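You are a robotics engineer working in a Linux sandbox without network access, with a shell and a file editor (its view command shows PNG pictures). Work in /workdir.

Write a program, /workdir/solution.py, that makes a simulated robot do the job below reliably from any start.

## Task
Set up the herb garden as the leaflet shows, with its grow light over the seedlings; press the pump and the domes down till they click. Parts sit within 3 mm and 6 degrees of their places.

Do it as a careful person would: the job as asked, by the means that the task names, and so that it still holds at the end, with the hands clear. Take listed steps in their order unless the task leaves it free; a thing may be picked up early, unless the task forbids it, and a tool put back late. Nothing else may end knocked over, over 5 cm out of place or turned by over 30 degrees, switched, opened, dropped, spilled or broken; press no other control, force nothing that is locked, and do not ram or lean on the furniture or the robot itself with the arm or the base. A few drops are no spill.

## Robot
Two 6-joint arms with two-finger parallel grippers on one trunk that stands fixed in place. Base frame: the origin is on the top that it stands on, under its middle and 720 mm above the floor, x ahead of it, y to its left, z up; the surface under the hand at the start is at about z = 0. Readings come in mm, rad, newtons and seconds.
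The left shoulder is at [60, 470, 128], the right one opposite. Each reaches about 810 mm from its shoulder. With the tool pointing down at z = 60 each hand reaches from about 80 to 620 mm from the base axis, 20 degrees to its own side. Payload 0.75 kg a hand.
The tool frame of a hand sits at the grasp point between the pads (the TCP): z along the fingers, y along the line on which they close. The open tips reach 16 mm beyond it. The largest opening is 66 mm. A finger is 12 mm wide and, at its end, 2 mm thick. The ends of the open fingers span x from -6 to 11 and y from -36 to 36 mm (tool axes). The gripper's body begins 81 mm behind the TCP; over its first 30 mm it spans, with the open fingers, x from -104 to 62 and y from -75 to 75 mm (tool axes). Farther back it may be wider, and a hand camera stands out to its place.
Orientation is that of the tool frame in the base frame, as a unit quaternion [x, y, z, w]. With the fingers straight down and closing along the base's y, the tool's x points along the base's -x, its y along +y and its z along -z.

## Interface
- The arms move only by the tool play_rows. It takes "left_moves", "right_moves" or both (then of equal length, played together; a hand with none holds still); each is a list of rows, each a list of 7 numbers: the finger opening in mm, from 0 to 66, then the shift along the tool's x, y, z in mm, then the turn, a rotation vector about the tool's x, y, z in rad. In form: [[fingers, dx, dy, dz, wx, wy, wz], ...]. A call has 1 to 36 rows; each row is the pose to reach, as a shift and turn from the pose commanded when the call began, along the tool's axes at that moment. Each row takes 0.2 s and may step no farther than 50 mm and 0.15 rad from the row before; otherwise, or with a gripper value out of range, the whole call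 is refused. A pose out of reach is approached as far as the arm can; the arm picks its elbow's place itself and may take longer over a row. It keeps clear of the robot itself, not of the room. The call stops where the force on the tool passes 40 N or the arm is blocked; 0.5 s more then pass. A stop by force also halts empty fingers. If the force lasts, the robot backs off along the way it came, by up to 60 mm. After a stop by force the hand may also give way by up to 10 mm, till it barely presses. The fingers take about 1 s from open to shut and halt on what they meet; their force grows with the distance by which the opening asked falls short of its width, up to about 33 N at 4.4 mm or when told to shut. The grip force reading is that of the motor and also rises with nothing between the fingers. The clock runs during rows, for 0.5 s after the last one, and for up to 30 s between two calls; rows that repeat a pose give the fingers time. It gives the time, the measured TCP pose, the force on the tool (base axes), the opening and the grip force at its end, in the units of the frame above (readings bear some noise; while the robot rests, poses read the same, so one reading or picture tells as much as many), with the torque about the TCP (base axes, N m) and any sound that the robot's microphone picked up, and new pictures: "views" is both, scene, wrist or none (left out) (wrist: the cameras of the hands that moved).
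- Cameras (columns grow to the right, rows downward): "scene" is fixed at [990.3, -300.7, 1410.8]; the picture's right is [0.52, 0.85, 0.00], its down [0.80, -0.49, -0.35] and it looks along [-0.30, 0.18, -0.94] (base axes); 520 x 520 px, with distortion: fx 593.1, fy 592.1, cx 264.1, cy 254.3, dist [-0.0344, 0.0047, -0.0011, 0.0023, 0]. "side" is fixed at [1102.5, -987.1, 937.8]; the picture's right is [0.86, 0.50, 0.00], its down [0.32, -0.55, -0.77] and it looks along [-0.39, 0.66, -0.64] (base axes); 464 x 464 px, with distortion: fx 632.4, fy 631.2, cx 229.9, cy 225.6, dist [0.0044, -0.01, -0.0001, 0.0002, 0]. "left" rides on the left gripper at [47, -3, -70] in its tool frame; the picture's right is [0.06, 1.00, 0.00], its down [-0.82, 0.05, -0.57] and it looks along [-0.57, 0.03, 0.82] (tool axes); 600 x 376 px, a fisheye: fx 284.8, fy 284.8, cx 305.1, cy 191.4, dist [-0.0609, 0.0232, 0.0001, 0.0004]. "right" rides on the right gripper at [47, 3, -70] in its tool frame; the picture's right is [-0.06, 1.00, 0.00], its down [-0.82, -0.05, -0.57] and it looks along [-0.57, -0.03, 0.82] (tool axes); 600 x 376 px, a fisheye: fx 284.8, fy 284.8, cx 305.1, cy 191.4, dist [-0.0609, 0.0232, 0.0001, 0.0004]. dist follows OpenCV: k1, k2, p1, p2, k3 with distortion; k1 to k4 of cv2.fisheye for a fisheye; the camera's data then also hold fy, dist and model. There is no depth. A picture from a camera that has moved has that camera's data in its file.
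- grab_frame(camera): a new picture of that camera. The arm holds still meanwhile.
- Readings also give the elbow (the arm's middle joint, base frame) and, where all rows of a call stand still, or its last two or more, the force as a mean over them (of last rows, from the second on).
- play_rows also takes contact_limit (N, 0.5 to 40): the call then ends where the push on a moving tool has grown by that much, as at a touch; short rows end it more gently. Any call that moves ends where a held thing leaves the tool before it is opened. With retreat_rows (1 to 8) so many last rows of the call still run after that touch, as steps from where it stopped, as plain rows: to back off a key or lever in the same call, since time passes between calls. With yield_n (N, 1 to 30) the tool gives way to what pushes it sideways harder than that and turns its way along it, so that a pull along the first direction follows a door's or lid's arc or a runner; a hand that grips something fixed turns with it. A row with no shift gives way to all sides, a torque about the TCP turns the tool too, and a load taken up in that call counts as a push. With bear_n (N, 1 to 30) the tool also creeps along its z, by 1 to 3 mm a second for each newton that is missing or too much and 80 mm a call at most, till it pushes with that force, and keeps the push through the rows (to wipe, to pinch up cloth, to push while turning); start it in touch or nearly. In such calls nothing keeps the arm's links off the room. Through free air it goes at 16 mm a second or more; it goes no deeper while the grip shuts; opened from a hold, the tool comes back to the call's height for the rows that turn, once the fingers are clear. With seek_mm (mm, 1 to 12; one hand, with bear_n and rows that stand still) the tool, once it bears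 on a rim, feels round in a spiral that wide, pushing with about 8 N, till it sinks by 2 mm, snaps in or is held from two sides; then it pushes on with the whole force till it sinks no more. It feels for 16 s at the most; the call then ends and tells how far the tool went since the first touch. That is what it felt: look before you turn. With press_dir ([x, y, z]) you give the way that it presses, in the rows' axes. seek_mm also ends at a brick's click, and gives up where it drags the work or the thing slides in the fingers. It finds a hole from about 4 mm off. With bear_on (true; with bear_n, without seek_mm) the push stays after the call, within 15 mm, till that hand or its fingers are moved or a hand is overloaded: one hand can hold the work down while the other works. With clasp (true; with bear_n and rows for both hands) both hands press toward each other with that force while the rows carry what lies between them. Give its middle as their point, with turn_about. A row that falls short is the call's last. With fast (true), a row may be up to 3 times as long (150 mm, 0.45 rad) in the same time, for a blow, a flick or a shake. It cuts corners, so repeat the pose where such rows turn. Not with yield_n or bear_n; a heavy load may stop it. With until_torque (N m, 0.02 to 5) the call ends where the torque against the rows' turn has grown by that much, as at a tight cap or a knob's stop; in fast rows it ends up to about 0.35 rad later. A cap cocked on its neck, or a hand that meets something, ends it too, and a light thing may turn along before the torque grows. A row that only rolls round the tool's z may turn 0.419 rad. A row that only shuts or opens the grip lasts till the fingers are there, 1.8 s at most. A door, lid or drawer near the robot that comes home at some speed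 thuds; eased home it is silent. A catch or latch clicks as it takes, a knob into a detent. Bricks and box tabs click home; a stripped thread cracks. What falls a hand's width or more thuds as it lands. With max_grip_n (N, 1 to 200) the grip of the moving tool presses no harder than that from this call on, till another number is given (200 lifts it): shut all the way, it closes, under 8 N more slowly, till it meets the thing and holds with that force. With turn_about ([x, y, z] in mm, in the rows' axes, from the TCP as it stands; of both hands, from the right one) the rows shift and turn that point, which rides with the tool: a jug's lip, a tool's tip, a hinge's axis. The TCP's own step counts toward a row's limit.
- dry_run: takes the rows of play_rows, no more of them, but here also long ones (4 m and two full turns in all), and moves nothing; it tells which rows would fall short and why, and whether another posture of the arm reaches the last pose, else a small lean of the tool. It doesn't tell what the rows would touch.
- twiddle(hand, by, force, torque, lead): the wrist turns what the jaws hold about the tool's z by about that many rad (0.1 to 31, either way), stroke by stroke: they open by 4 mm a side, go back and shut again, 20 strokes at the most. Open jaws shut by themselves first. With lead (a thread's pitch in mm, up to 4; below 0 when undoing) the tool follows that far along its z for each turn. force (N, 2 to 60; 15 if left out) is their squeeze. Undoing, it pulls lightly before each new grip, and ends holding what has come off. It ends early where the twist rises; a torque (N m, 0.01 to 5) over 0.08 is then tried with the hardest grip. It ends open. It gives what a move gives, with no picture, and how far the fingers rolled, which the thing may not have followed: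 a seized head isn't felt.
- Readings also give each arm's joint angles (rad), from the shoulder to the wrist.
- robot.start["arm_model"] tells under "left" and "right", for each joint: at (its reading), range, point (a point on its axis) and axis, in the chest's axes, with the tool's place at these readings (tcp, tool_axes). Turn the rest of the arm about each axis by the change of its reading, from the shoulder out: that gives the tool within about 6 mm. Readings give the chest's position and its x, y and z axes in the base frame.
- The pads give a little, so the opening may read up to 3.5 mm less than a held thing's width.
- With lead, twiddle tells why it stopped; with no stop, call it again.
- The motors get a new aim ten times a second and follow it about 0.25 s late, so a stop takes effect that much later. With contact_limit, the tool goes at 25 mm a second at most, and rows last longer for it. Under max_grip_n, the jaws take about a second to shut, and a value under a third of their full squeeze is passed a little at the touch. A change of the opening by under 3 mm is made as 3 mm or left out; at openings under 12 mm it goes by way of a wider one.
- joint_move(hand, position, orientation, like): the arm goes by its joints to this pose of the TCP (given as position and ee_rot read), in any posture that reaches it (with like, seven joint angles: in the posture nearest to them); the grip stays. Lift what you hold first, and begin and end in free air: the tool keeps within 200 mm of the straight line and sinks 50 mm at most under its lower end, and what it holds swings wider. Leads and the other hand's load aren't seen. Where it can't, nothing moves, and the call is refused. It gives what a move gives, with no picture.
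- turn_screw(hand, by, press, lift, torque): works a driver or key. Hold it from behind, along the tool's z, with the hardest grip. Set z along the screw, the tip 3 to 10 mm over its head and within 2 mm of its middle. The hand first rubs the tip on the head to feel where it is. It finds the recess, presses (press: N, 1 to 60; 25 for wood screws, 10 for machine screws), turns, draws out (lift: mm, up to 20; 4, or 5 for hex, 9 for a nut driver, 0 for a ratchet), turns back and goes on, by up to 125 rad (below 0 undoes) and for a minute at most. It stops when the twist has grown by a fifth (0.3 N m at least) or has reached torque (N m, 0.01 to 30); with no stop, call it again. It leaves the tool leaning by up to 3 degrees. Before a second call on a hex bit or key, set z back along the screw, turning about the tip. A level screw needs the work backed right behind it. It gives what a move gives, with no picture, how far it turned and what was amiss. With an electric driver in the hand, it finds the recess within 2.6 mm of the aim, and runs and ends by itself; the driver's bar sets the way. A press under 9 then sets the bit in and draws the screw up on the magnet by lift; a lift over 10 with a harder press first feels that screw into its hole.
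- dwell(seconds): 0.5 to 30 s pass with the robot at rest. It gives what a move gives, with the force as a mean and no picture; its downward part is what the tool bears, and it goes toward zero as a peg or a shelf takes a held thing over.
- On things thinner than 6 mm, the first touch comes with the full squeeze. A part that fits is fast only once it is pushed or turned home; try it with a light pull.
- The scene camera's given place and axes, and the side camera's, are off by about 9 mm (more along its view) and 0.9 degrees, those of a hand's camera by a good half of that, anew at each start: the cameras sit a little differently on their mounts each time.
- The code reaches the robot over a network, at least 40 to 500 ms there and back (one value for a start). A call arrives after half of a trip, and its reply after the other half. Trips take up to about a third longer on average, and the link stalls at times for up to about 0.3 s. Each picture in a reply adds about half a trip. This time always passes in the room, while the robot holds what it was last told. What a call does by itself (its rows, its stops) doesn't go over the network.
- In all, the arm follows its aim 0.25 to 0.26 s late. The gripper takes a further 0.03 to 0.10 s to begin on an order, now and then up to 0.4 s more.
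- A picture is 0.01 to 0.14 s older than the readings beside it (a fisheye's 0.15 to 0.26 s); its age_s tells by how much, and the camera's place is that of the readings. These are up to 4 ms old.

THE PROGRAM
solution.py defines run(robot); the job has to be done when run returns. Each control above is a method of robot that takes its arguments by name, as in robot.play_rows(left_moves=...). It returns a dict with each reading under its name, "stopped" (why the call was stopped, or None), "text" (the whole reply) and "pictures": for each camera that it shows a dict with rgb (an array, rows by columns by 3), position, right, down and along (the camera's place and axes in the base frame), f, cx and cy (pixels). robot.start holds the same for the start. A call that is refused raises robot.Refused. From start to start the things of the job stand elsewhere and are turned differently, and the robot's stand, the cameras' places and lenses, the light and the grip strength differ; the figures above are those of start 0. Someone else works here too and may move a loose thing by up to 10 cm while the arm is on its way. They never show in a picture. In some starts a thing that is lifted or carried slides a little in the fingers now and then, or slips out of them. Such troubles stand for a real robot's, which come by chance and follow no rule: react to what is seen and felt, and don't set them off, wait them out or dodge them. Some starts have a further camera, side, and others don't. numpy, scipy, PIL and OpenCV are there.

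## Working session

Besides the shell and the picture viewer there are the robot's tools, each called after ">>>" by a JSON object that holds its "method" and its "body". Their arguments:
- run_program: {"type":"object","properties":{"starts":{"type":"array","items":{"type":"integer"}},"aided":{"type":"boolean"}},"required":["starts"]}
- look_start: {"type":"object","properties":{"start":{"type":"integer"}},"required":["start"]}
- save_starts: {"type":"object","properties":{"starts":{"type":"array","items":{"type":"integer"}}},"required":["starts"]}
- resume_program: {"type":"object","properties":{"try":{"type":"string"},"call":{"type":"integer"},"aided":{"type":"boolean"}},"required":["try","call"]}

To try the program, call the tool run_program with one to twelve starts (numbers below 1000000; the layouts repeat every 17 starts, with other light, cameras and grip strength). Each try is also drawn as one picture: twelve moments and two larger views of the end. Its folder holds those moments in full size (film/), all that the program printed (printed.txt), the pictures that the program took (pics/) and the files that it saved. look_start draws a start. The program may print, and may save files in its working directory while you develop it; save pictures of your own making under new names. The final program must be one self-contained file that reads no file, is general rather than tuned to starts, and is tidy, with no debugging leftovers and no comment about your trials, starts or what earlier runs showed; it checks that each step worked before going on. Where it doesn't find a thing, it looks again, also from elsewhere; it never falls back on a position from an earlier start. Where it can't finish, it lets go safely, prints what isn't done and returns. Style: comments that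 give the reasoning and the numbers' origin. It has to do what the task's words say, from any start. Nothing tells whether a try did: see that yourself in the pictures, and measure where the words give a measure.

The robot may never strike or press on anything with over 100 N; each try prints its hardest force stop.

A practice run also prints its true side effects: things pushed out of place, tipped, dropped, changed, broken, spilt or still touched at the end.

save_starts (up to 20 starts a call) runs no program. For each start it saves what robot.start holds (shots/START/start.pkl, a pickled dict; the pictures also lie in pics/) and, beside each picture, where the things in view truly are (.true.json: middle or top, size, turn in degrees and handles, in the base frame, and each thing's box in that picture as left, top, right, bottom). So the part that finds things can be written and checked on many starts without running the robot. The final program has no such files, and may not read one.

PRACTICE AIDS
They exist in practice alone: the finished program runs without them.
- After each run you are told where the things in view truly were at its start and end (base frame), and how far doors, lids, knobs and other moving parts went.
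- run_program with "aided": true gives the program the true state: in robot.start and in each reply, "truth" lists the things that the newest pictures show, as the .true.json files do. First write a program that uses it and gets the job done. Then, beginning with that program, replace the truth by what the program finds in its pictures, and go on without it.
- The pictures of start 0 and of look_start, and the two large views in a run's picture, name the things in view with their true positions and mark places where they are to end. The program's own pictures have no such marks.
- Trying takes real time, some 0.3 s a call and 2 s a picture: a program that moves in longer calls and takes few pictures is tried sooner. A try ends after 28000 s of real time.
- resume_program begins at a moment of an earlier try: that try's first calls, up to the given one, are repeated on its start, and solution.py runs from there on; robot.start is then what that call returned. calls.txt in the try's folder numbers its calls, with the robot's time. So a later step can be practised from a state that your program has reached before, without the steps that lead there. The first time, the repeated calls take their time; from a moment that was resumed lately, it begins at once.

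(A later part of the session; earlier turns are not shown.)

```bash
cd /workdir; cat src/00* 2>/dev/null; cat src/10_geometry.py src/20_camera.py src/30_calibration.py
```

```text
"""Set up the herb garden as its leaflet shows.

Units are mm, radians and newtons; poses are 4 x 4 matrices in the base frame.
"""
import contextlib
import functools
import itertools
import types

import cv2
import numpy as np
from scipy.spatial import ConvexHull
from scipy.spatial.transform import Rotation

DEG = np.pi / 180
X, Y, Z = np.eye(3)


class Trouble(Exception):
    """A step did not work out; the text says which."""


class Stopped(Trouble):
    """The robot ended a move early."""


class Misfit(Trouble):
    """A part doesn't go in as it is held."""


class Lost(Trouble):
    """A thing is nowhere to be seen."""


# ---------------------------------------------------------------- geometry

def rot_x(a):
    c, s = np.cos(a), np.sin(a)
    return np.array([[1.0, 0, 0], [0, c, -s], [0, s, c]])


def rot_y(a):
    c, s = np.cos(a), np.sin(a)
    return np.array([[c, 0, s], [0, 1.0, 0], [-s, 0, c]])


def rot_z(a):
    c, s = np.cos(a), np.sin(a)
    return np.array([[c, -s, 0], [s, c, 0], [0, 0, 1.0]])


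def turn(vector):
    """The rotation matrix of a rotation vector."""
    return cv2.Rodrigues(np.array(vector, float))[0]


def turn_of(matrix):
    """The rotation vector of a rotation matrix."""
    return Rotation.from_matrix(matrix).as_rotvec()


def pose(place=(0, 0, 0), axes=None):
    result = np.eye(4)
    result[:3, 3] = place
    if axes is not None:
        result[:3, :3] = axes
    return result


def inverse(frame):
    return pose(-frame[:3, :3].T @ frame[:3, 3], frame[:3, :3].T)


def apply(frame, points):
    return np.asarray(points, float) @ frame[:3, :3].T + frame[:3, 3]


def local(frame, points):
    return (np.asarray(points, float) - frame[:3, 3]) @ frame[:3, :3]


def shifted(frame, shift):
    return pose(frame[:3, 3] + shift, frame[:3, :3])


def twisted(frame, twist):
    """The frame turned about its own origin by twist[:3] and moved by twist[3:] (base axes)."""
    return pose(frame[:3, 3] + twist[3:], turn(twist[:3]) @ frame[:3, :3])


def twist_to(start, goal):
    return np.r_[turn_of(goal[:3, :3] @ start[:3, :3].T), goal[:3, 3] - start[:3, 3]]


def norm(vectors):
    return np.sqrt(np.sum(np.square(vectors), axis=-1))


def unit(vectors):
    vectors = np.asarray(vectors, float)
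    return vectors / (norm(vectors)[..., None] + 1e-12)


def angle_between(a, b):
    return np.arccos(np.clip(np.sum(unit(a) * unit(b), axis=-1), -1, 1))


def cross_matrix(v):
    zero = np.zeros(v.shape[:-1])
    x, y, z = v[..., 0], v[..., 1], v[..., 2]
    return np.stack([zero, -z, y, z, zero, -x, -y, x, zero], -1).reshape(v.shape + (3,))


def hand_axes(heading, lean, roll=0.0):
    """Tool axes with the fingers leaning from straight down toward the heading."""
    return rot_z(heading) @ rot_y(np.pi - lean) @ rot_z(roll)


# -------------------------------------------------------------- kinematics
# Link lengths and joint ranges are those of robot.start["arm_model"]. The six angles used here
# are waist, shoulder, elbow, forearm roll, wrist pitch and wrist roll; the left arm reports
# waist and rolls with the opposite sign.

SIDES = ("left", "right")
SHOULDER = {"left": np.array([60.0, 470, 128]), "right": np.array([60.0, -470, 128])}
UPPER_ARM = np.array([59.55, 0, 300])
UPPER_LENGTH, FOREARM, HAND = norm(UPPER_ARM), 300.0, 200.0
CRANK = np.arctan2(UPPER_ARM[0], UPPER_ARM[2])
JOINT_LOW = np.array([-3.05, -1.81, 0.03, -3.05, -1.83, -3.05])
JOINT_HIGH = np.array([3.05, 1.22, 3.10, 3.05, 2.19, 3.05])


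def chain(side, q):
    """The tool's pose, and a point on each joint's axis with that axis."""
    base = SHOULDER[side]
    waist = rot_z(q[0])
    elbow = base + waist @ rot_y(q[1]) @ UPPER_ARM
    forearm = waist @ rot_y(q[1] + q[2])
    wrist = elbow + forearm[:, 2] * FOREARM
    rolled = forearm @ rot_z(q[3])
    tool = rolled @ rot_y(q[4]) @ rot_z(q[5])
    points = np.array([base, base, elbow, elbow, wrist, wrist])
    axes = np.array([Z, waist[:, 1], waist[:, 1], forearm[:, 2], rolled[:, 1], tool[:, 2]])
    return pose(wrist + tool[:, 2] * HAND, tool), points, axes


def forward(side, q):
    return chain(side, q)[0]


def joints_for(side, tools):
    """Joint angles (elbow up, wrist bent down) for one tool pose or a stack; NaN out of reach."""
    axes = tools[..., :3, :3]
    wrist = tools[..., :3, 3] - axes[..., 2] * HAND - SHOULDER[side]
    cosine = (np.sum(wrist ** 2, -1) - UPPER_LENGTH ** 2 - FOREARM ** 2) / (2 * UPPER_LENGTH * FOREARM)
    bend = np.arccos(np.where(np.abs(cosine) <= 1, cosine, np.nan))
    waist = np.arctan2(wrist[..., 1], wrist[..., 0])
    shoulder = (np.arctan2(norm(wrist[..., :2]), wrist[..., 2]) - CRANK
                - np.arctan2(FOREARM * np.sin(bend), UPPER_LENGTH + FOREARM * np.cos(bend)))
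    slope = shoulder + bend + CRANK
    cw, sw, cs, ss = np.cos(waist), np.sin(waist), np.cos(slope), np.sin(slope)
    forearm = np.stack([cw * cs, sw * cs, -ss, -sw, cw, 0 * cw, cw * ss, sw * ss, cs], -1)
    m = forearm.reshape(axes.shape) @ axes
    return np.stack([waist, shoulder, bend + CRANK, np.arctan2(m[..., 1, 2], m[..., 0, 2]),
                     np.arccos(np.clip(m[..., 2, 2], -1, 1)), np.arctan2(m[..., 2, 1], -m[..., 2, 0])], -1)


# ----------------------------------------------------------------- cameras

class View:
    """One picture with its lens and the camera's pose (axes: right, down, along)."""

    def __init__(self, name, picture):
        self.name = name
        self.rgb = picture["rgb"]
        self.focal = np.array([picture["f"], picture.get("fy", picture["f"])])
        self.centre = np.array([picture["cx"], picture["cy"]])
        self.dist = np.r_[picture.get("dist", []), np.zeros(5)]
        self.fisheye = picture.get("model") == "fisheye"
        axes = np.array([picture["right"], picture["down"], picture["along"]]).T
        self.pose = pose(picture["position"], Rotation.from_matrix(axes).as_matrix())
        self.q = None          # the arm's joint readings
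        self.cover = []        # the hands and what they held, which hide things in this picture
        self.cast = np.zeros(2)
        self.cache = {}

    @property
    def place(self):
        return self.pose[:3, 3]

    def _stretch(self, angle):
        k, square = self.dist, angle * angle
        return 1 + square * (k[0] + square * (k[1] + square * (k[2] + square * k[3])))

    def pixels_of(self, seen):
        """Pixels of points given in the camera's axes."""
        if self.fisheye:
            radius = norm(seen[..., :2]) + 1e-9
            angle = np.arctan2(radius, seen[..., 2])
            return seen[..., :2] * (angle * self._stretch(angle) / radius)[..., None] * self.focal + self.centre
        k = self.dist
        depth = np.maximum(seen[..., 2], 1e-6)
        x, y = np.clip(seen[..., 0] / depth, -2, 2), np.clip(seen[..., 1] / depth, -2, 2)
        square = x * x + y * y
        gain = 1 + square * (k[0] + square * (k[1] + square * k[4]))
        return np.stack([x * gain + 2 * k[2] * x * y + k[3] * (square + 2 * x * x),
                         y * gain + k[2] * (square + 2 * y * y) + 2 * k[3] * x * y], -1) * self.focal + self.centre

    def project(self, points):
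        return self.pixels_of(local(self.pose, points))

    def bearings(self, pixels):
        """Unit rays through pixels, in the camera's axes."""
        flat = (np.asarray(pixels, float) - self.centre) / self.focal
        if self.fisheye:
            radius = norm(flat) + 1e-9
            angle = radius
            for _ in range(8):
                angle = radius / self._stretch(angle)
            return np.concatenate([flat * (np.sin(angle) / radius)[..., None], np.cos(angle)[..., None]], -1)
        ray = np.concatenate([flat, np.ones(flat.shape[:-1] + (1,))], -1)
        for _ in range(6):
            ray[..., :2] += flat - (self.pixels_of(ray) - self.centre) / self.focal
        return unit(ray)

    def rays(self, pixels):
        return self.bearings(pixels) @ self.pose[:3, :3].T

    def at_height(self, pixels, height):
        rays = self.rays(pixels)
        return self.place + rays * ((height - self.place[2]) / rays[..., 2])[..., None]


# ------------------------------------------------------------- calibration
# The joints' zeros are off by a degree or two and a hand camera sits some millimetres off its
# given place, but both stay the same during a run. They are found by bundle adjustment: features
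# of the room, seen from many postures, must each stay in one place.

def features(view, free):
    """Bearings and RootSIFT descriptors of the picture's features where the mask is free."""
    grey = cv2.cvtColor(view.rgb, cv2.COLOR_RGB2GRAY)
    keys, codes = cv2.SIFT_create(900, contrastThreshold=0.012).detectAndCompute(grey, free.astype(np.uint8))
    if len(keys) < 2:
        return np.zeros((0, 3)), np.zeros((0, 128), np.float32)
    pixels = np.array([key.pt for key in keys]) - 0.25      # OpenCV's SIFT reports a quarter pixel too far
    return view.bearings(pixels), np.sqrt(codes / codes.sum(1, keepdims=True))


def matches(view_a, found_a, view_b, found_b):
    """Index pairs of features that look alike and fit one motion of the camera."""
    if min(len(found_a[0]), len(found_b[0])) < 15:
        return []
    likeness = found_a[1] @ found_b[1].T
    a = np.arange(len(likeness))
    b = likeness.argmax(1)
    second, best = np.partition(likeness, -2, axis=1)[:, -2:].T
    keep = (likeness.argmax(0)[b] == a) & (1 - best < 0.6 * (1 - second))
    a, b = a[keep], b[keep]
    ray_a, ray_b = found_a[0][a], found_b[0][b]
    plane = unit(np.cross(view_b.place - view_a.place, ray_a @ view_a.pose[:3, :3].T))
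    # The readings are good to some degrees, which bounds how far a match lies off its epipolar plane.
    keep = (np.abs(np.sum(plane * (ray_b @ view_b.pose[:3, :3].T), 1)) < 0.2) & (ray_a[:, 2] > 0.3) & (ray_b[:, 2] > 0.3)
    a, b, ray_a, ray_b = a[keep], b[keep], ray_a[keep], ray_b[keep]
    if len(a) < 12:
        return []
    _, fits = cv2.findEssentialMat(ray_a[:, :2] / ray_a[:, 2:], ray_b[:, :2] / ray_b[:, 2:], np.eye(3),
                                   cv2.RANSAC, 0.99, 0.005, 300)
    if fits is None or np.count_nonzero(fits) < 11:
        return []
    return list(zip(a[fits[:, 0] > 0], b[fits[:, 0] > 0]))


def feature_tracks(views, found):
    """Lists of (view, feature) that show one and the same point."""
    parent = {}

    def root(node):
        while parent.setdefault(node, node) != node:
            node = parent[node]
        return node

    for i, j in itertools.combinations(range(len(views)), 2):
        if views[i].pose[:3, 2] @ views[j].pose[:3, 2] > 0.3:
            for a, b in matches(views[i], found[i], views[j], found[j]):
                parent[root((i, a))] = root((j, b))
    groups = {}
    for node in list(parent):
        groups.setdefault(root(node), []).append(node)
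    return [group for group in groups.values() if len({i for i, _ in group}) == len(group)]


def camera_and_slopes(side, q, mount, error):
    """A hand camera's pose for an arm's twelve errors (joints, mount), and its slopes by them."""
    tool, points, axes = chain(side, q + error[:6])
    camera = tool @ twisted(mount, error[6:])
    slopes = np.zeros((6, 12))
    slopes[:3, :6] = axes.T
    slopes[3:, :6] = np.cross(axes, camera[:3, 3] - points).T
    slopes[:3, 6:9] = slopes[3:, 9:] = tool[:3, :3]
    return camera, slopes


def adjust(views, found, mounts):
    """Each arm's twelve errors, and how unsure they leave a point just ahead of its camera (mm)."""
    tracks = feature_tracks(views, found)
    if len(tracks) < 100:
        raise Trouble("the hand cameras see too little to calibrate the arms")
    n, m = len(views), len(tracks)
    view_of = np.array([i for track in tracks for i, _ in track])
    point_of = np.array([k for k, track in enumerate(tracks) for _ in track])
    seen = np.array([found[i][0][f] for track in tracks for i, f in track])
    sideways = unit(np.cross(seen, Y))
    across = np.stack([sideways, np.cross(seen, sideways)], 1)
    # A point is a direction and an inverse distance from its first camera, so that far ones are no trouble.
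    anchor = np.array([views[track[0][0]].place for track in tracks])
    direction = np.array([views[i].pose[:3, :3] @ found[i][0][f] for (i, f), *_ in tracks])
    nearness = np.full(m, 1 / 1500)
    # Unknowns: both arms' errors, then each picture's own small error from the readings' noise.
    spread = np.r_[np.tile([1.5 * DEG] * 6 + [0.6 * DEG] * 3 + [5] * 3, 2), np.tile([0.06 * DEG] * 3 + [0.3] * 3, n)]
    errors = np.zeros(len(spread))
    for step in range(24):
        tolerance = max(0.9, 20 * 0.78 ** step) / views[0].focal[0]
        cameras, slopes = np.zeros((n, 4, 4)), np.c_[np.zeros((6 * n, 24)), np.eye(6 * n)]
        for i, view in enumerate(views):
            first = 12 * SIDES.index(view.name)
            camera, slopes[6 * i:6 * i + 6, first:first + 12] = camera_and_slopes(
                view.name, view.q, mounts[view.name], errors[first:first + 12])
            cameras[i] = twisted(camera, errors[24 + 6 * i:30 + 6 * i])
        base = anchor[point_of] - cameras[view_of, :3, 3]
        ray = direction[point_of] + nearness[point_of, None] * base
        by_ray = across @ cameras[view_of, :3, :3].transpose(0, 2, 1) / norm(ray)[:, None, None]
        miss = (by_ray @ ray[:, :, None])[:, :, 0]
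        by_end = by_ray - (by_ray @ unit(ray)[:, :, None]) * unit(ray)[:, None, :]
        swing = unit(np.cross(direction, [0.1, 0.2, 1]))
        swings = np.stack([swing, np.cross(direction, swing)], 2)
        root = (2 / tolerance / (1 + (norm(miss) / tolerance) ** 2))[:, None, None]
        by_camera = root * np.concatenate([by_ray @ cross_matrix(ray), -by_end * nearness[point_of, None, None]], 2)
        by_point = root * np.concatenate([by_end @ swings[point_of], by_end @ base[:, :, None]], 2)
        miss = root * miss[:, :, None]
        point_info, point_pull = np.tile(np.diag([10, 10, 1e5]), (m, 1, 1)), np.zeros((m, 3, 1))
        np.add.at(point_info, point_of, by_point.transpose(0, 2, 1) @ by_point)
        np.add.at(point_pull, point_of, by_point.transpose(0, 2, 1) @ miss)
        info, pull = np.zeros((n, n, 6, 6)), np.zeros((n, 6, 1))
        np.add.at(info, (view_of, view_of), by_camera.transpose(0, 2, 1) @ by_camera)
        np.add.at(pull, view_of, by_camera.transpose(0, 2, 1) @ miss)
        # The points are eliminated (Schur complement), which leaves a small system.
        whiten = np.linalg.inv(np.linalg.cholesky(point_info))
        link = np.zeros((m, n, 3, 6))
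        link[point_of, view_of] = whiten[point_of] @ by_point.transpose(0, 2, 1) @ by_camera
        link = link.transpose(0, 2, 1, 3).reshape(3 * m, 6 * n)
        point_pull = (whiten @ point_pull).ravel()
        info = slopes.T @ (info.transpose(0, 2, 1, 3).reshape(6 * n, 6 * n) - link.T @ link) @ slopes + np.diag(spread ** -2.0)
        pull = slopes.T @ (pull.ravel() - link.T @ point_pull) + errors / spread ** 2
        change = -np.linalg.solve(info, pull) * (step >= 2)     # at first the points settle alone
        errors += change
        moved = -(whiten.transpose(0, 2, 1) @ (point_pull + link @ (slopes @ change)).reshape(m, 3, 1))
        direction = unit(direction + (swings @ moved[:, :2])[:, :, 0])
        nearness = np.clip(nearness + moved[:, 2, 0], 1e-5, 1 / 60)
    doubt = np.linalg.inv(info)[:24, :24]
    unsure = 0.0
    for i in range(n):
        twist = slopes[6 * i:6 * i + 6, :24]
        ahead = twist[3:] - cross_matrix(100 * cameras[i, :3, 2]) @ twist[:3]
        unsure = max(unsure, np.sqrt(np.trace(ahead @ doubt @ ahead.T)))
    return {"left": errors[:12], "right": errors[12:24]}, unsure
```

```bash
cd /workdir; cat src/40_arm.py src/50_shapes.py
```

```text
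# -------------------------------------------------------------------- arms
# A joint is a spring with dry friction: it trails a moving command by a fixed angle, and inside
# that band it creeps toward the command. So each command leads its joint by the band, and comes
# back to the middle at the end. The bands and the sag are measured on this arm, in degrees.

BAND = np.array([0.12, 1.15, 0.45, 0.12, 0.25, 0.1]) * DEG
CREEP_ROWS = np.array([25, 100, 7, 10, 7, 15])                  # the creep's time constants, in rows
STIFFNESS = np.array([160.0, 240, 290, 60, 140, 16]) * 1000     # N mm / rad
OPEN = 66.0


def sag(q):
    """How far the arm's weight holds the joints off their command."""
    reach = UPPER_LENGTH * np.sin(q[1] + CRANK) + FOREARM * np.sin(q[1] + q[2])
    return np.array([0, 0.004 * (reach - 115), 0.45, 0, 0.03, 0]) * DEG


def line(start, goal, shift, angle=None):
    """Poses on the straight line after start, up to the goal, in steps of at most this shift and angle."""
    twist = twist_to(start, goal)
    count = int(np.ceil(max(norm(twist[3:]) / shift, norm(twist[:3]) / (angle or shift / 300), 1e-9)))
    return np.array([twisted(start, twist * k / count) for k in range(1, count + 1)])


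def arm_pieces(side, q, opening):
    """An arm's hand and links as things."""
    tool, points, axes = chain(side, q)
    links = [(points[0], unit(points[2] - points[0])), (points[2], axes[3])]
    return [Thing("hand", tool, hand_shape(round(opening)))] + [
        Thing("link", pose(start, np.c_[np.cross(axes[1], along), axes[1], along]), LINK) for start, along in links]


class Arm:
    """One arm. Its joints (q) and poses are the true ones, as far as it is calibrated."""

    def __init__(self, robot, side):
        self.robot, self.side = robot, side
        self.errors = np.zeros(12)
        self.cast = np.zeros(2)
        self.asked = OPEN
        self.held = None               # the thing in the hand, its pose in the tool's frame and its width
        self.in_hand = None
        self.width = 0.0
        self.clicks = 0                # how many were heard while this arm moved
        self.note(robot.start)
        self.mount = inverse(self.tool) @ View(side, robot.start["pictures"][side]).pose
        self.command = self.reading - sag(self.reading)

    def note(self, reply):
        axes = Rotation.from_quat(reply[self.side + "_ee_rot"]).as_matrix()
        mirror = -1 if self.side == "left" else 1
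        angles = np.delete(reply[self.side + "_joint angles"], 2) * [mirror, 1, 1, mirror, 1, mirror]
        # Pose and joint angles each bear their own noise, so their mean is the better reading.
        from_pose = joints_for(self.side, pose(reply[self.side + "_position"], axes))
        self.reading = np.where(np.abs(from_pose - angles) < DEG, (from_pose + angles) / 2, angles)
        self.opening = reply[self.side + "_width"]
        self.reply = reply
        if self.held:
            self.held.pose = self.tool @ self.in_hand

    @property
    def q(self):
        return self.reading + self.errors[:6]

    @property
    def tool(self):
        return forward(self.side, self.q)

    @property
    def camera(self):
        """The camera's pose in the tool's frame."""
        return twisted(self.mount, self.errors[6:])

    def pieces(self):
        return arm_pieces(self.side, self.q, self.opening)

    def locate(self, view):
        tool = forward(self.side, view.q + self.errors[:6])
        view.pose, view.cover[0].pose, view.cast = tool @ self.camera, tool, self.cast

    def send(self, commands, **options):
        """Play these joint commands as rows, within the limits for a row and for a call."""
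        poses = [forward(self.side, self.command)]
        for command in commands:
            poses += list(line(poses[-1], forward(self.side, command), 48, 0.144))
        self.command = commands[-1]
        for first in range(1, len(poses), 36):
            rows = [[float(value) for value in (self.asked, *row[:3, 3], *turn_of(row[:3, :3]))]
                    for row in inverse(poses[first - 1]) @ poses[first:first + 36]]
            try:
                self.note(self.robot.play_rows(**{self.side + "_moves": rows}, **options))
                stopped = self.reply["stopped"]
                self.clicks += "click" in self.reply["text"]
            except self.robot.Refused as refusal:
                stopped = f"a move was refused: {refusal}"
            if stopped:
                self.command = self.reading - sag(self.reading)
                raise Stopped(stopped)

    def follow(self, path, free=True):
        """Go through these joint angles, one for each row. In free air, what the arm then misses its
        goal by is a load or a slip in the books of its command, and is allowed for from then on."""
        for part in np.array_split(np.asarray(path) - self.errors[:6], 1 + len(path) // 27):
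            rest = part - np.array([sag(q) for q in part])
            speed = np.diff(np.vstack([self.reading, part]), axis=0)
            lead = np.clip(speed * CREEP_ROWS * len(part) / (len(part) + 1.5), -BAND, BAND)
            self.send([*(rest + lead), rest[-1] + lead[-1], rest[-1]])
            if free:
                miss = norm(twist_to(forward(self.side, self.reading), forward(self.side, part[-1]))[3:])
                self.command = self.command + (self.reading - part[-1]) * 3 / max(miss, 5)

    def straight(self, goal, step=12, free=True):
        path = joints_for(self.side, line(self.tool, goal, step))
        if np.isnan(path).any() or (path[:, 2] < CRANK + 0.12).any():
            raise Trouble("a place is out of the arm's reach")
        self.follow(path, free)

    def settle(self, goal, within):
        """Move to a pose and correct what the move left over; height matters less than the rest."""
        for attempt in range(7):
            twist = twist_to(self.tool, goal)
            if norm(twist[3:] * [1, 1, 0.4]) < within and norm(twist[:3]) < within / 120:
                return
            if attempt > 2 and norm(twist[3:]) > 5:
                raise Trouble("something is in the hand's way")
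            self.straight(goal, step=9)

    def lower(self, goal, stage):
        """Go down to a pose by stages; stop, and tell so, where something holds the hand up. The arm
        gives about 2 mm a newton, so it then bears down with a few newtons."""
        for stop in line(self.tool, goal, stage):
            self.straight(stop, step=5, free=False)
            if self.tool[2, 3] - stop[2, 3] > 4:
                return False
        return True

    def push(self, q, point, force):
        """Stay at a posture and push with a force (a vector) at a point. Each joint's spring is wound up
        by its share of the force; a command that merely lies deeper would also shove sideways."""
        _, points, axes = chain(self.side, q)
        reading = q - self.errors[:6]
        self.send([reading - sag(reading) + np.sum(axes * np.cross(point - points, force), 1) / STIFFNESS] * 4)

    def fingers(self, opening, **options):
        """Open or shut the fingers, and wait till they rest."""
        self.asked = float(np.clip(opening, 0, OPEN))
        for _ in range(4):
            before = self.opening
            self.send([self.command] * 2, **options)
            if min(abs(self.opening - before), abs(self.opening - self.asked) - 1) < 0.5:
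                return

    def holds(self):
        """Whether the fingers stand as wide as what they should hold; the pads give up to 3.5 mm."""
        return self.width - min(5.5, 0.8 * self.width) < self.opening < self.width + 4


# ------------------------------------------------------------------ shapes

COLOURS = ["dark", "white", "glass", "peat", "mint", "leaf", "red", "blue", "paper", "metal"]


class Shape:
    """A rigid thing as convex solids, for collisions and for what hides what, and as edges to fit."""

    def __init__(self):
        self.planes = np.zeros((0, 4))      # outward normal and offset of each face, solid by solid
        self.starts = []                    # each solid's first face
        self.colours = []                   # and its colour
        self.corners = np.zeros((0, 3))
        self.skin = np.zeros((0, 3))        # points on the surface, for when the thing is moved
        # For each point on an edge: place, direction, the two faces' normals, the radius of its
        # rounding, colour, the solid that it belongs to, and whether it shows only as an outline.
        self.edges = np.zeros((0, 16))

    def solid(self, corners, colour="dark", pitch=10):
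        hull = ConvexHull(corners)
        self.starts.append(len(self.planes))
        self.colours.append(COLOURS.index(colour))
        self.planes = np.vstack([self.planes, np.unique(hull.equations.round(4), axis=0)])
        self.corners = np.vstack([self.corners, corners])
        points = []
        for a, b, c in hull.points[hull.simplices]:
            count = int(max(norm(b - a), norm(c - a), norm(c - b)) / pitch * 2) + 1
            i, j = np.triu_indices(count + 1)
            points.append(a + np.outer(i, b - a) / count + np.outer(count - j, c - a) / count)
        points = np.vstack([hull.points[hull.vertices], *points])
        self.skin = np.vstack([self.skin, points[np.unique(np.round(points / pitch), axis=0, return_index=True)[1]]])
        return self

    def edge(self, points, direction, normal_a, normal_b, colour, rounding=0.0, smooth=False, owner=None):
        vectors = np.broadcast_arrays(points, direction, normal_a, normal_b)
        rest = [rounding, COLOURS.index(colour), len(self.starts) - 1 if owner is None else owner, smooth]
        self.edges = np.vstack([self.edges, np.c_[np.hstack(vectors), np.tile(rest, (len(points), 1))]])

    def box(self, low, high, colour="dark", rounding=0.0, solid=True, spacing=None, pitch=10):
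        ends = np.array([low, high], float)
        if solid:
            self.solid(np.array(list(itertools.product(*ends.T))), colour, pitch)
        for along in range(3) if spacing else ():
            length = ends[1, along] - ends[0, along]
            count = max(1, round((length - 2 * rounding) / spacing))
            for side_a, side_b in itertools.product((0, 1), repeat=2):
                a, b = (along + 1) % 3, (along + 2) % 3
                normal_a, normal_b = np.eye(3)[a] * (2 * side_a - 1), np.eye(3)[b] * (2 * side_b - 1)
                points = np.zeros((count, 3))
                points[:, along] = ends[0, along] + rounding + (length - 2 * rounding) * (np.arange(count) + 0.5) / count
                points[:, a], points[:, b] = ends[side_a, a], ends[side_b, b]
                self.edge(points - rounding * (normal_a + normal_b), np.eye(3)[along], normal_a, normal_b,
                          colour, rounding, owner=None if solid else -1)
        return self

    def revolved(self, profile, colour, centre=(0, 0), solid=True, rings=None, rounding=0.0, outline=True):
        """A body round an upright axis; the profile lists (radius, height) from the bottom up."""
        profile, centre = np.array(profile, float), np.r_[centre, 0]
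        if solid:
            angles = np.arange(12) * np.pi / 6
            self.solid(np.array([centre + [1.02 * r * np.cos(a), 1.02 * r * np.sin(a), z] for r, z in profile for a in angles]), colour)
        owner = None if solid else -1
        slopes = unit(np.diff(profile, axis=0))
        normals = np.vstack([[0, -1], slopes[:, ::-1] * [1, -1], [0, 1]])

        def spun(vector, angles):
            return np.c_[vector[0] * np.cos(angles), vector[0] * np.sin(angles), np.full(len(angles), vector[1])]

        for k in range(len(profile)) if rings is None else rings:
            count = int(np.clip(2.5 * profile[k, 0], 16, 48))
            angles = np.arange(count) * 2 * np.pi / count
            inset = rounding * (normals[k] + normals[k + 1]) / (1 + normals[k] @ normals[k + 1])
            self.edge(centre + spun(profile[k] - inset, angles), spun([1, 0], angles + np.pi / 2), spun(normals[k], angles),
                      spun(normals[k + 1], angles), colour, rounding, 0 < k < len(profile) - 1, owner)
        angles = np.arange(36) * np.pi / 18
        for k, slope in enumerate(slopes if outline else ()):
            count = round(norm(profile[k + 1] - profile[k]) / 3.5)
            for share in (np.arange(count) + 0.5) / max(count, 1):
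                self.edge(centre + spun(profile[k] + share * (profile[k + 1] - profile[k]), angles), spun(slope, angles),
                          spun(normals[k + 1], angles - np.pi / 36), spun(normals[k + 1], angles + np.pi / 36), colour, 0, True, owner)
        return self

    def round_hole(self, centre, radius, face, colour):
        """The rim of a hole in a face that looks up (1) or down (-1)."""
        count = int(np.clip(2.5 * radius, 16, 40))
        angles = np.arange(count) * 2 * np.pi / count
        out = np.c_[np.cos(angles), np.sin(angles), np.zeros(count)]
        self.edge(centre + radius * out, np.cross(Z, out), -out, face * Z, colour)
        return self

    def square_hole(self, centre, half, colour, spacing, owner=None):
        for out in (X, -X, Y, -Y):
            along = np.cross(Z, out)
            reach, length = np.abs(out[:2]) @ half, np.abs(along[:2]) @ half - 1.5
            count = round(2 * length / spacing)
            points = centre + reach * out + np.outer((2 * np.arange(count) + 1) / count - 1, along) * length
            self.edge(points, along, -out, Z, colour, owner=owner)
        return self

    def distance(self, points):
        """At least how far points lie outside the shape."""
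        return np.maximum.reduceat(points @ self.planes[:, :3].T + self.planes[:, 3], self.starts, axis=-1).min(-1)

    def crossings(self, eye, points):
        """Where the lines from the eye (0) through the points (1) enter each solid; inf for a miss."""
        slope = (points - eye) @ self.planes[:, :3].T + 1e-9
        at = -(self.planes[:, :3] @ eye + self.planes[:, 3]) / slope
        enter = np.maximum.reduceat(np.where(slope < 0, at, 0), self.starts, axis=1)
        leave = np.minimum.reduceat(np.where(slope > 0, at, np.inf), self.starts, axis=1)
        return np.where(enter < leave, enter, np.inf)


class Thing:
    """A shape at a pose. It may be a copy, which keeps where its original was at some moment."""

    def __init__(self, kind, frame, shape=None, original=None):
        self.kind, self.pose, self.original = kind, frame, original or self
        self.shape = shape or SHAPES[kind]
        self.support = 0.0      # the share of its outline that the pictures of the last fit bore out
        self.supports = []      # the same picture by picture; near 1 where one shows little of it
        self.low, self.high = self.shape.corners.min(0), self.shape.corners.max(0)
        self.middle = (self.low + self.high) / 2
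        self.radius = norm(self.shape.corners - self.middle).max()

    @property
    def centre(self):
        return apply(self.pose, self.middle)

    @property
    def corners(self):
        return apply(self.pose, self.shape.corners)

    def distance(self, points, cap):
        """How far the points lie outside; only distances under the cap are worked out."""
        result = np.full(points.shape[:-1], float(cap))
        own = local(self.pose, points)
        near = ((own > self.low - cap) & (own < self.high + cap)).all(-1)
        if near.any():
            result[near] = np.minimum(self.shape.distance(own[near]), cap)
        return result

    def in_sight_lines(self, eye, points):
        rays, to_middle = unit(points - eye), self.centre - eye
        along = np.maximum(rays @ to_middle, 0)
        return to_middle @ to_middle - along ** 2 < self.radius ** 2
```

```bash
cd /workdir; cat src/55_parts.py src/60_vision.py
```

```text
# ------------------------------------------------------------------- parts
# The sizes are measured from close-up pictures. A part's origin is the middle of its underside as
# it stands in the garden. The tank's x runs from the light's socket toward the float's tube.

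RIM, FLOOR = 85.0, 3.0
SOCKET, TUBE = np.array([-138.0, 0, 0]), np.array([103.0, -33, 0])
HOLES = (-68.0, 0.0, 68.0)
LEAFLET_LEAN = 0.55


def tank_shape():
    length, width, wall = 124.5, 57.5, 3.5
    shape = Shape().box((-length, -width, 0), (length, width, RIM), "white", solid=False, spacing=7)
    edges = shape.edges         # the corners are rounded and the foot lies in shadow: only the rim is sharp
    shape.edges = edges[(edges[:, 2] == RIM) & ((np.abs(edges[:, 0]) < length - 6) | (np.abs(edges[:, 1]) < width - 6))]
    shape.square_hole(RIM * Z, np.array([length, width]) - wall, "white", 7, owner=-1)
    shape.box((2 - length, 2 - width, 0), (length - 2, width - 2, FLOOR), "white")
    for sign in (1, -1):
        shape.box((1 - length, sign * (width - 1.75) - 1.5, 0), (length - 1, sign * (width - 1.75) + 1.5, RIM - 0.3), "white")
        shape.box((sign * (length - 1.75) - 1.5, 1 - width, 0), (sign * (length - 1.75) + 1.5, width - 1, RIM - 0.3), "white")
    shape.box(SOCKET + [-14, -14, 0], SOCKET + [14, 14, RIM], "white", rounding=0.9, spacing=3.9)
    shape.square_hole(SOCKET + RIM * Z, np.array([10.2, 10.2]), "white", 3.1)
    shape.box((-24.2, -19.2, FLOOR), (24.2, 19.2, 8), "mint", spacing=3.9)
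    shape.square_hole(8 * Z, np.array([21.0, 16.0]), "mint", 3.1)
    return shape.revolved([(14.5, FLOOR), (14.5, 28)], "red", TUBE[:2]).round_hole(TUBE + 28 * Z, 12, 1, "red")


def deck_shape():
    shape = Shape().box((-120.5, -53.5, 0), (120.5, 53.5, 4), "mint", spacing=7)
    for height, face in ((0, -1), (4, 1)):
        shape.round_hole(TUBE + height * Z, 5, face, "mint")
        for x in HOLES:
            shape.round_hole(np.array([x, 0, height]), 24.2, face, "mint")
    for x in (111, -111):
        shape.box((x - 2.8, -14, 4), (x + 2.8, 14, 22), "mint", rounding=0.9, spacing=3.9, pitch=5)
    return shape


def leaflet_shape():
    """The sheet leans back on its stand; the origin is the middle of its foot."""
    back = unit([-LEAFLET_LEAN, 0, 1])
    face, top = np.cross(Y, back), back * 265 / back[2]
    shape = Shape().solid(np.array([corner + y * Y for corner in (0 * X, top, top * [1, 0, 0]) for y in (-210, 210)]), "paper")
    shape.edge(np.outer(np.arange(-200, 201, 10), Y), Y, face, -Z, "paper")
    for sign in (1, -1):
        shape.edge(np.outer(np.arange(10, 300, 10), back) + sign * 210 * Y, back, face, -face + sign * 0.01 * Y, "paper")
    return shape


SHAPES = {
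    "tank": tank_shape(),
    "deck": deck_shape(),
    "leaflet": leaflet_shape(),
    "pump": Shape().box((-20, -15, 0), (20, 15, 23.3), "dark", rounding=2.5, spacing=2.9, pitch=5)
                   .revolved([(4.2, 23.3), (4.2, 31)], "blue"),
    "float": Shape().revolved([(10.5, 0), (10.5, 17)], "white", rounding=1.5)
                    .revolved([(3.6, 17), (3.6, 104)], "red", rounding=2.5),
    "pot": Shape().revolved([(16, 0), (23.3, 40)], "dark").revolved([(27.5, 40), (27.5, 43)], "dark")
                  .revolved([(23.2, 43), (23.2, 55)], "dark").round_hole(55 * Z, 20.3, 1, "dark"),
    "seedling": Shape().revolved([(12.9, 0), (19.1, 39), (19.1, 56)], "peat", rounding=1)
                       .revolved([(6, 60), (16, 67), (14, 75)], "leaf", rings=[], outline=False),
    "dome": Shape().revolved([(26.5, 0), (26.5, 30), (18.3, 47.4), (10, 50)], "glass", rings=[0, 1, 2])
                   .revolved([(6.8, 50), (6.8, 61.5)], "mint", rounding=1),
    "light": Shape().box((-9, -9, 0), (9, 9, 197), "metal", spacing=6.1)
                    .box((-8.5, -8.4, 197), (228.5, 8.4, 213), "white", rounding=1.5, spacing=6.1),
}
ROUND = ("float", "pot", "seedling", "dome")

# The ways in which each thing can rest on the table, the usual ones first.
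ON_SIDE, OVER = rot_x(-90 * DEG), rot_x(180 * DEG)
RESTS = {
    "tank": [np.eye(3)], "deck": [np.eye(3)], "leaflet": [np.eye(3)],
    "pump": [np.eye(3), ON_SIDE, rot_y(90 * DEG), rot_x(153 * DEG)],
    "float": [np.eye(3), rot_y(94.5 * DEG)],
    "pot": [np.eye(3), rot_y(76 * DEG), OVER],
    "seedling": [np.eye(3), rot_y(81 * DEG)],
    "dome": [np.eye(3), rot_y(90 * DEG), rot_y(115 * DEG)],
    "light": [ON_SIDE, ON_SIDE.T],
}


def resting(kind, axes, place):
    """The pose in which a thing, so turned, has its middle over a place and its lowest point at its height."""
    corners = SHAPES[kind].corners @ axes.T
    middle = (corners.min(0) + corners.max(0)) / 2
    return pose(place - np.r_[middle[:2], corners[:, 2].min()], axes)


@functools.cache
def hand_shape(opening, whole=True):
    """The two fingers; if whole, also the rail, the camera, the bracket opposite to it and the wrist."""
    shape = Shape()
    sections = ((16, (-4, 9), (0, 2)), (0, (-9, 12), (0.5, 8)), (-42, (-25, 23), (4, 26)),
                (-55, (-30, 28), (5, 27)), (-80, (-24, 24), (5, 27)))
    for sign in (1, -1):
        shape.solid(np.array([[x, sign * (opening / 2 + y), z] for z, xs, ys in sections for x in xs for y in ys]), pitch=7)
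    if whole:
        shape.box((-30, -77, -100), (30, 77, -79), pitch=12).box((30, -22, -111), (62, 22, -70), pitch=12)
        shape.box((-104, -27, -150), (-30, 27, -90), pitch=18).box((-35, -32, -220), (35, 32, -100), pitch=24)
    return shape


LINK = Shape().box((-35, -38, -25), (35, 38, 310), pitch=100)       # the forearm, or the upper arm

# Where a part is taken: the point between the pads, the line on which they close, the width there,
# how far the fingertips go beyond that point, and a cost that puts the better grips first.
GRIPS = {
    "pump": [((0, 0, 18), axis, width, depth, cost + (8 - depth) / 10) for depth in (8, 4) for axis, width, cost in ((Y, 30, 0), (X, 40, 0.2))],
    "float": [((0, 0, 96), Y, 7.2, 8, 0), ((0, 0, 70), Y, 7.2, 6, 0.3), ((0, 0, 10), Y, 21, 4, 0.6)],
    "deck": [((x, 0, 14), X, 5.6, depth, (7 - depth) / 8) for x in (111, -111) for depth in (7, 3.5)],
    "pot": [((0, 0, 41.5), Y, 55, 6, 0)],
    "seedling": [((0, 0, 48), Y, 38.2, 6, 0)],
    "dome": [((0, 0, 57), Y, 13.6, depth, (5 - depth) / 8) for depth in (5, 2.5)] + [((0, 0, 22), Y, 53, 6, 2)],
    "light": [(site, axis, 17, depth, (10 - depth) / 12) for depth in (10, 4.5) for site, axes in
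              [((x, 0, 205), (Y, Z)) for x in (30, 60, 90, 130)] + [((0, 0, z), (X, Y)) for z in (80, 115, 145, 175)] for axis in axes],
}
BALANCE = {"light": np.array([55.0, 0, 150]), "deck": np.zeros(3)}      # the long parts' centres of weight

# For each part: its height in the tank's frame, and the squeeze (N), which is light for the plants and the thin pots.
LEVEL = {"pump": 3, "float": 3, "deck": 81, "pot": 45, "seedling": 48, "dome": 88, "light": 3}
SQUEEZE = {"pump": 200, "float": 20, "deck": 200, "pot": 10, "seedling": 5, "dome": 200, "light": 200}
# The heights over its place at which a part stops to be lined up: the first is clear of what takes it,
# with the float's stem or the leaves, and the last is just over the mouth.
GATES = {"pump": (22, 9), "float": (40, 29), "deck": (38, 30, 8), "pot": (50,), "seedling": (62,), "dome": (45, 16), "light": (96, 86)}
# The deck's top and the pot's brim, in the frame of the part that goes in: fingers stay above them.
GUARD = {"pot": 40, "seedling": 52}


# ------------------------------------------------------------------ vision

def ramp(value, zero, one):
    return np.clip((value - zero) / (one - zero), 0, 1)


def likeness(colour, tint):
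    """How much (0 to 1) tints look like a colour. A tint is log(red / green), log(blue / green) and
    the brightness over that of the table, whose wood reads about (0.25, -0.31, 1)."""
    red, blue, bright = tint[..., 0], tint[..., 1], tint[..., 2]
    warm = red - blue
    grey = ramp(warm, 0.26, 0.1) * ramp(red, -0.26, -0.16) * ramp(blue, 0.35, 0.2)
    if colour == "dark":
        return grey * ramp(bright, 1.15, 0.85)
    if colour == "white":
        return grey * ramp(bright, 0.7, 1.1)
    if colour == "glass":
        return ramp(warm, 0.42, 0.22) * ramp(red, -0.26, -0.16) * ramp(bright, 0.7, 1.1)
    if colour == "peat":
        return ramp(warm, 0.08, 0.2) * ramp(warm, 0.6, 0.42) * ramp(bright, 0.9, 0.62)
    if colour == "mint":
        return ramp(red, -0.12, -0.26) * ramp(blue, -0.46, -0.34) * ramp(blue, 0.02, -0.07)
    if colour == "leaf":
        return ramp(red, -0.12, -0.3) * ramp(blue, -0.32, -0.48)
    if colour == "red":
        return ramp(red, 0.42, 0.7)
    if colour == "blue":
        return ramp(blue, 0.18, 0.36) * ramp(red, -0.1, -0.25)
    if colour == "paper":               # with all its print, it is anything but wood
        return ramp(warm, 0.4, 0.25)
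    return np.full(red.shape, 0.5)      # bare metal mirrors whatever is near


def tints(view):
    """The picture's tints, less the camera's colour cast; the wood in view sets the exposure."""
    if "tints" not in view.cache:
        logs = np.log(cv2.GaussianBlur(view.rgb.astype(np.float32), (0, 0), 0.7) + 6)
        tint = np.stack([logs[..., 0] - logs[..., 1], logs[..., 2] - logs[..., 1], np.exp(logs[..., 1])], -1)
        some = tint[::6, ::6].reshape(-1, 3)
        wood = some[(some[:, 0] > 0.1) & (some[:, 0] < 0.45) & (some[:, 1] < -0.15)]
        tint[..., :2] -= view.cast
        tint[..., 2] /= np.clip(np.median(wood[:, 2]), 80, 150) if len(wood) > 100 else 115
        view.cache["tints"] = tint
    return view.cache["tints"]


def colour_cast(views):
    """The tint of the white things on the table: the tank, the leaflet and the light."""
    white = []
    for view in views:
        pixels = np.mgrid[4:view.rgb.shape[1]:4, 4:view.rgb.shape[0]:4].reshape(2, -1).T
        on_table = (view.rays(pixels)[:, 2] < -0.5) & (view.at_height(pixels, 0)[:, 0] < 680)
        colours = view.rgb[pixels[on_table, 1], pixels[on_table, 0]] + 6.0
        colours = colours[(colours[:, 1] > 140) & (colours.max(1) < 255)]
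        white.append(np.log(colours[:, [0, 2]] / colours[:, 1:2]))
    white, cast = np.vstack(white), np.zeros(2)
    for within in (0.2, 0.15, 0.1, 0.07):
        near = norm(white - cast) < within
        cast = np.median(white[near], 0) if near.sum() > 50 else cast
    return cast


def free_pixels(view):
    """Where the picture shows neither a hand nor the black beyond the fisheye's circle."""
    if "free" not in view.cache:
        pixels = np.mgrid[2:view.rgb.shape[0]:4, 2:view.rgb.shape[1]:4][::-1].transpose(1, 2, 0)
        rays = view.rays(pixels.reshape(-1, 2))
        free = (rays @ view.pose[:3, 2] > 0.57) & ~hidden(view.place, view.place + 600 * rays, view.cover)
        free = cv2.erode(free.reshape(pixels.shape[:2]).astype(np.uint8), np.ones((5, 5), np.uint8))
        view.cache["free"] = cv2.resize(free, view.rgb.shape[1::-1], interpolation=cv2.INTER_NEAREST)
    return view.cache["free"]


def sample(image, pixels):
    flat = pixels.reshape(-1, pixels.shape[-2], 2).astype(np.float32)
    values = cv2.remap(image, flat, None, cv2.INTER_LINEAR, borderMode=cv2.BORDER_REPLICATE)
    return values.reshape(pixels.shape[:-1] + image.shape[2:])


def in_picture(view, points, border=4):
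    seen = local(view.pose, points)
    pixels = view.pixels_of(seen)
    inside = ((pixels > border) & (pixels < np.array(view.rgb.shape[1::-1]) - border - 1)).all(-1)
    return inside & (seen[..., 2] > 0.57 * norm(seen))      # the fisheye's circle ends at about 58 degrees


def hidden(eye, points, things):
    """Which points the things hide from the eye."""
    result = np.zeros(len(points), bool)
    for thing in things:
        near = thing.in_sight_lines(eye, points) & ~result
        if near.any():
            entry = thing.shape.crossings(local(thing.pose, eye), local(thing.pose, points[near])).min(1)
            result[near] = (1 - entry) * norm(points[near] - eye) > 2
    return result


def contour(shape, frame, view, others):
    """The visible points of a shape's edges: their places, the directions across them (outward),
    their colours, and whether the same colour lies beyond."""
    eye = local(frame, view.place)
    edges = shape.edges
    sight = unit(eye - edges[:, :3])
    facing_a, facing_b = np.sum(edges[:, 6:9] * sight, 1), np.sum(edges[:, 9:12] * sight, 1)
    crease = (np.minimum(facing_a, facing_b) > 0.15) & (edges[:, 15] == 0) & (edges[:, 12] < 1)
    chosen = np.flatnonzero(((facing_a > 0) != (facing_b > 0)) | crease)
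    edges, sight, crease = edges[chosen], sight[chosen], crease[chosen]
    out = np.cross(edges[:, 3:6], sight)
    usable = norm(out) > 0.3
    out = unit(out) * np.sign(np.sum(out * (edges[:, 6:9] + edges[:, 9:12]), 1))[:, None]
    points = edges[:, :3] + out * edges[:, 12:13]
    entry = shape.crossings(eye, points + out * np.where(crease, 0, 1.0)[:, None])
    entry[edges[:, 14:15] == np.arange(entry.shape[1])] = np.inf
    usable &= (entry.min(1) - 1) * norm(points - eye) > np.where(crease, -1.5, 0.5)
    alike = crease | (np.isfinite(entry.min(1)) & (np.array(shape.colours)[entry.argmin(1)] == edges[:, 13]))
    points, out = apply(frame, points), out @ frame[:3, :3].T
    usable &= in_picture(view, points)
    margin = out * (3 * norm(points - view.place) / view.focal[0])[:, None]
    for probe in (points + margin, points - margin):
        usable[usable] = ~hidden(view.place, probe[usable], others)
    return points[usable], out[usable], edges[usable, 13].astype(int), alike[usable]


def edge_offsets(view, points, out, colours, alike, reach):
    """How far outward (mm) of each contour point the picture's edge lies, the size of a pixel there,
    and how clear (0 to 1) the edge is. The search goes so many mm either way."""
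    pixel = norm(points - view.place) / view.focal[0]
    span = max(2.5, reach / np.median(pixel))
    step = max(0.5, span / 16)
    offsets = np.arange(-round((span + 2) / step), round((span + 2) / step) + 1) * step
    tint = sample(tints(view), view.project(points[:, None] + out[:, None] * (pixel[:, None] * offsets)[..., None]))
    like = np.zeros(tint.shape[:2])
    for colour in set(colours):
        like[colours == colour] = likeness(COLOURS[colour], tint[colours == colour])
    root = np.sqrt(tint[..., 2:]) * np.exp(0.5 * np.concatenate([tint[..., :2], 0 * tint[..., :1]], -1))
    gap = max(1, round(1.75 / step))
    slope = norm(np.gradient(root, axis=1))[:, gap:-gap] / step
    inside, outside = like[:, :-2 * gap], like[:, 2 * gap:]
    fitting = np.where(alike[:, None], 0.4 * np.maximum(inside, outside), inside * (1 - 0.7 * outside))
    clear = slope / (slope + 0.04) * fitting
    peak = (slope[:, 1:-1] >= slope[:, :-2]) & (slope[:, 1:-1] > slope[:, 2:])
    offsets = offsets[gap:-gap]
    score = clear[:, 1:-1] * peak * np.exp(-0.5 * (offsets[1:-1] / span) ** 2)
    rows, best = np.arange(len(points)), score.argmax(1) + 1
    before, at, after = slope[rows, best - 1], slope[rows, best], slope[rows, best + 1]
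    fine = np.clip(0.5 * (before - after) / np.minimum(before - 2 * at + after, -1e-9), -0.5, 0.5)
    return (offsets[best] + fine * step) * pixel, pixel, clear[rows, best] * (score.max(1) > 0)


class Freedom:
    """How far things may move together in a fit: turns about the pivot's axes (degrees), then shifts along them."""

    def __init__(self, things, pivot, spread):
        self.things, self.pivot = list(things), pivot
        self.spread = np.array(spread) * ([DEG] * 3 + [1] * 3)


def screens(thing, view, scenery):
    return [other for other in scenery + view.cover if other.original is not thing]


def fit(freedoms, views, scenery, reaches, slack=0.7):
    """Move things until their edges lie on those in the pictures, seeking so far (mm) in each round.
    Each camera may give way by its slack (mm), so that what one picture shows keeps its relative place.
    Leaves each thing's support, and gives the poses to which the cameras gave way."""
    things = {thing: thing.pose for freedom in freedoms for thing in freedom.things}
    pivots = [freedom.pivot for freedom in freedoms] + [view.pose for view in views]
    spread = np.concatenate([freedom.spread for freedom in freedoms]
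                            + [give * np.array([0.003] * 3 + [1] * 3) for give in np.broadcast_to(slack, len(views))])
    state = np.zeros(len(spread))
    columns = {thing: [k for k, freedom in enumerate(freedoms) if thing in freedom.things] for thing in things}
    for reach in reaches:
        slopes, found = [np.zeros((0, len(state)))], [np.zeros((0, 6))]
        for (k, thing), (i, view) in itertools.product(enumerate(things), enumerate(views)):
            points, out, colours, alike = contour(thing.shape, thing.pose, view, screens(thing, view, scenery))
            if len(points) < 3:
                continue
            slope = np.zeros((len(points), len(state)))
            for column in columns[thing] + [len(freedoms) + i]:
                across = out @ pivots[column][:3, :3] * (1 if column < len(freedoms) else -1)
                slope[:, 6 * column:6 * column + 6] = np.c_[np.cross(local(pivots[column], points), across), across]
            slopes.append(slope)
            found.append(np.c_[(*edge_offsets(view, points, out, colours, alike, reach), alike, np.tile([k, i], (len(points), 1)))])
        slopes, (offset, pixel, clear, alike, thing_of, view_of) = np.vstack(slopes), np.vstack(found).T
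        change = np.zeros(len(state))
        for width in (0.8, 0.5, 0.35):
            # Neighbouring edge points share their errors, so each counts as a third.
            weight = clear / 3 / (pixel ** 2 + 0.1) / (1 + ((offset - slopes @ change) / np.maximum(width * reach, 0.6 * pixel)) ** 2)
            change = np.linalg.solve(slopes.T @ (slopes * weight[:, None]) + np.diag(spread ** -2.0),
                                     slopes.T @ (weight * offset) - state / spread ** 2)
        state += change
        moved = [pivot @ twisted(np.eye(4), twist) for pivot, twist in zip(pivots, state.reshape(-1, 6))]
        for thing, start in things.items():
            thing.pose = start
            for column in columns[thing][::-1]:
                thing.pose = moved[column] @ inverse(pivots[column]) @ thing.pose
        for view, camera in zip(views, moved[len(freedoms):]):
            view.pose = camera
    for view, camera in zip(views, pivots[len(freedoms):]):
        view.pose = camera
    good = np.minimum(clear / 0.25, 1) * np.exp(-0.5 * ((offset - slopes @ change) / np.hypot(0.8, pixel)) ** 2)
    for k, thing in enumerate(things):
        outline = (thing_of == k) & (alike == 0)
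        thing.support = good[outline].sum() / (outline.sum() + 5)
        thing.supports = [(good[outline & (view_of == i)].sum() + 5) / ((outline & (view_of == i)).sum() + 5) for i in range(len(views))]
    return moved[len(freedoms):]
```

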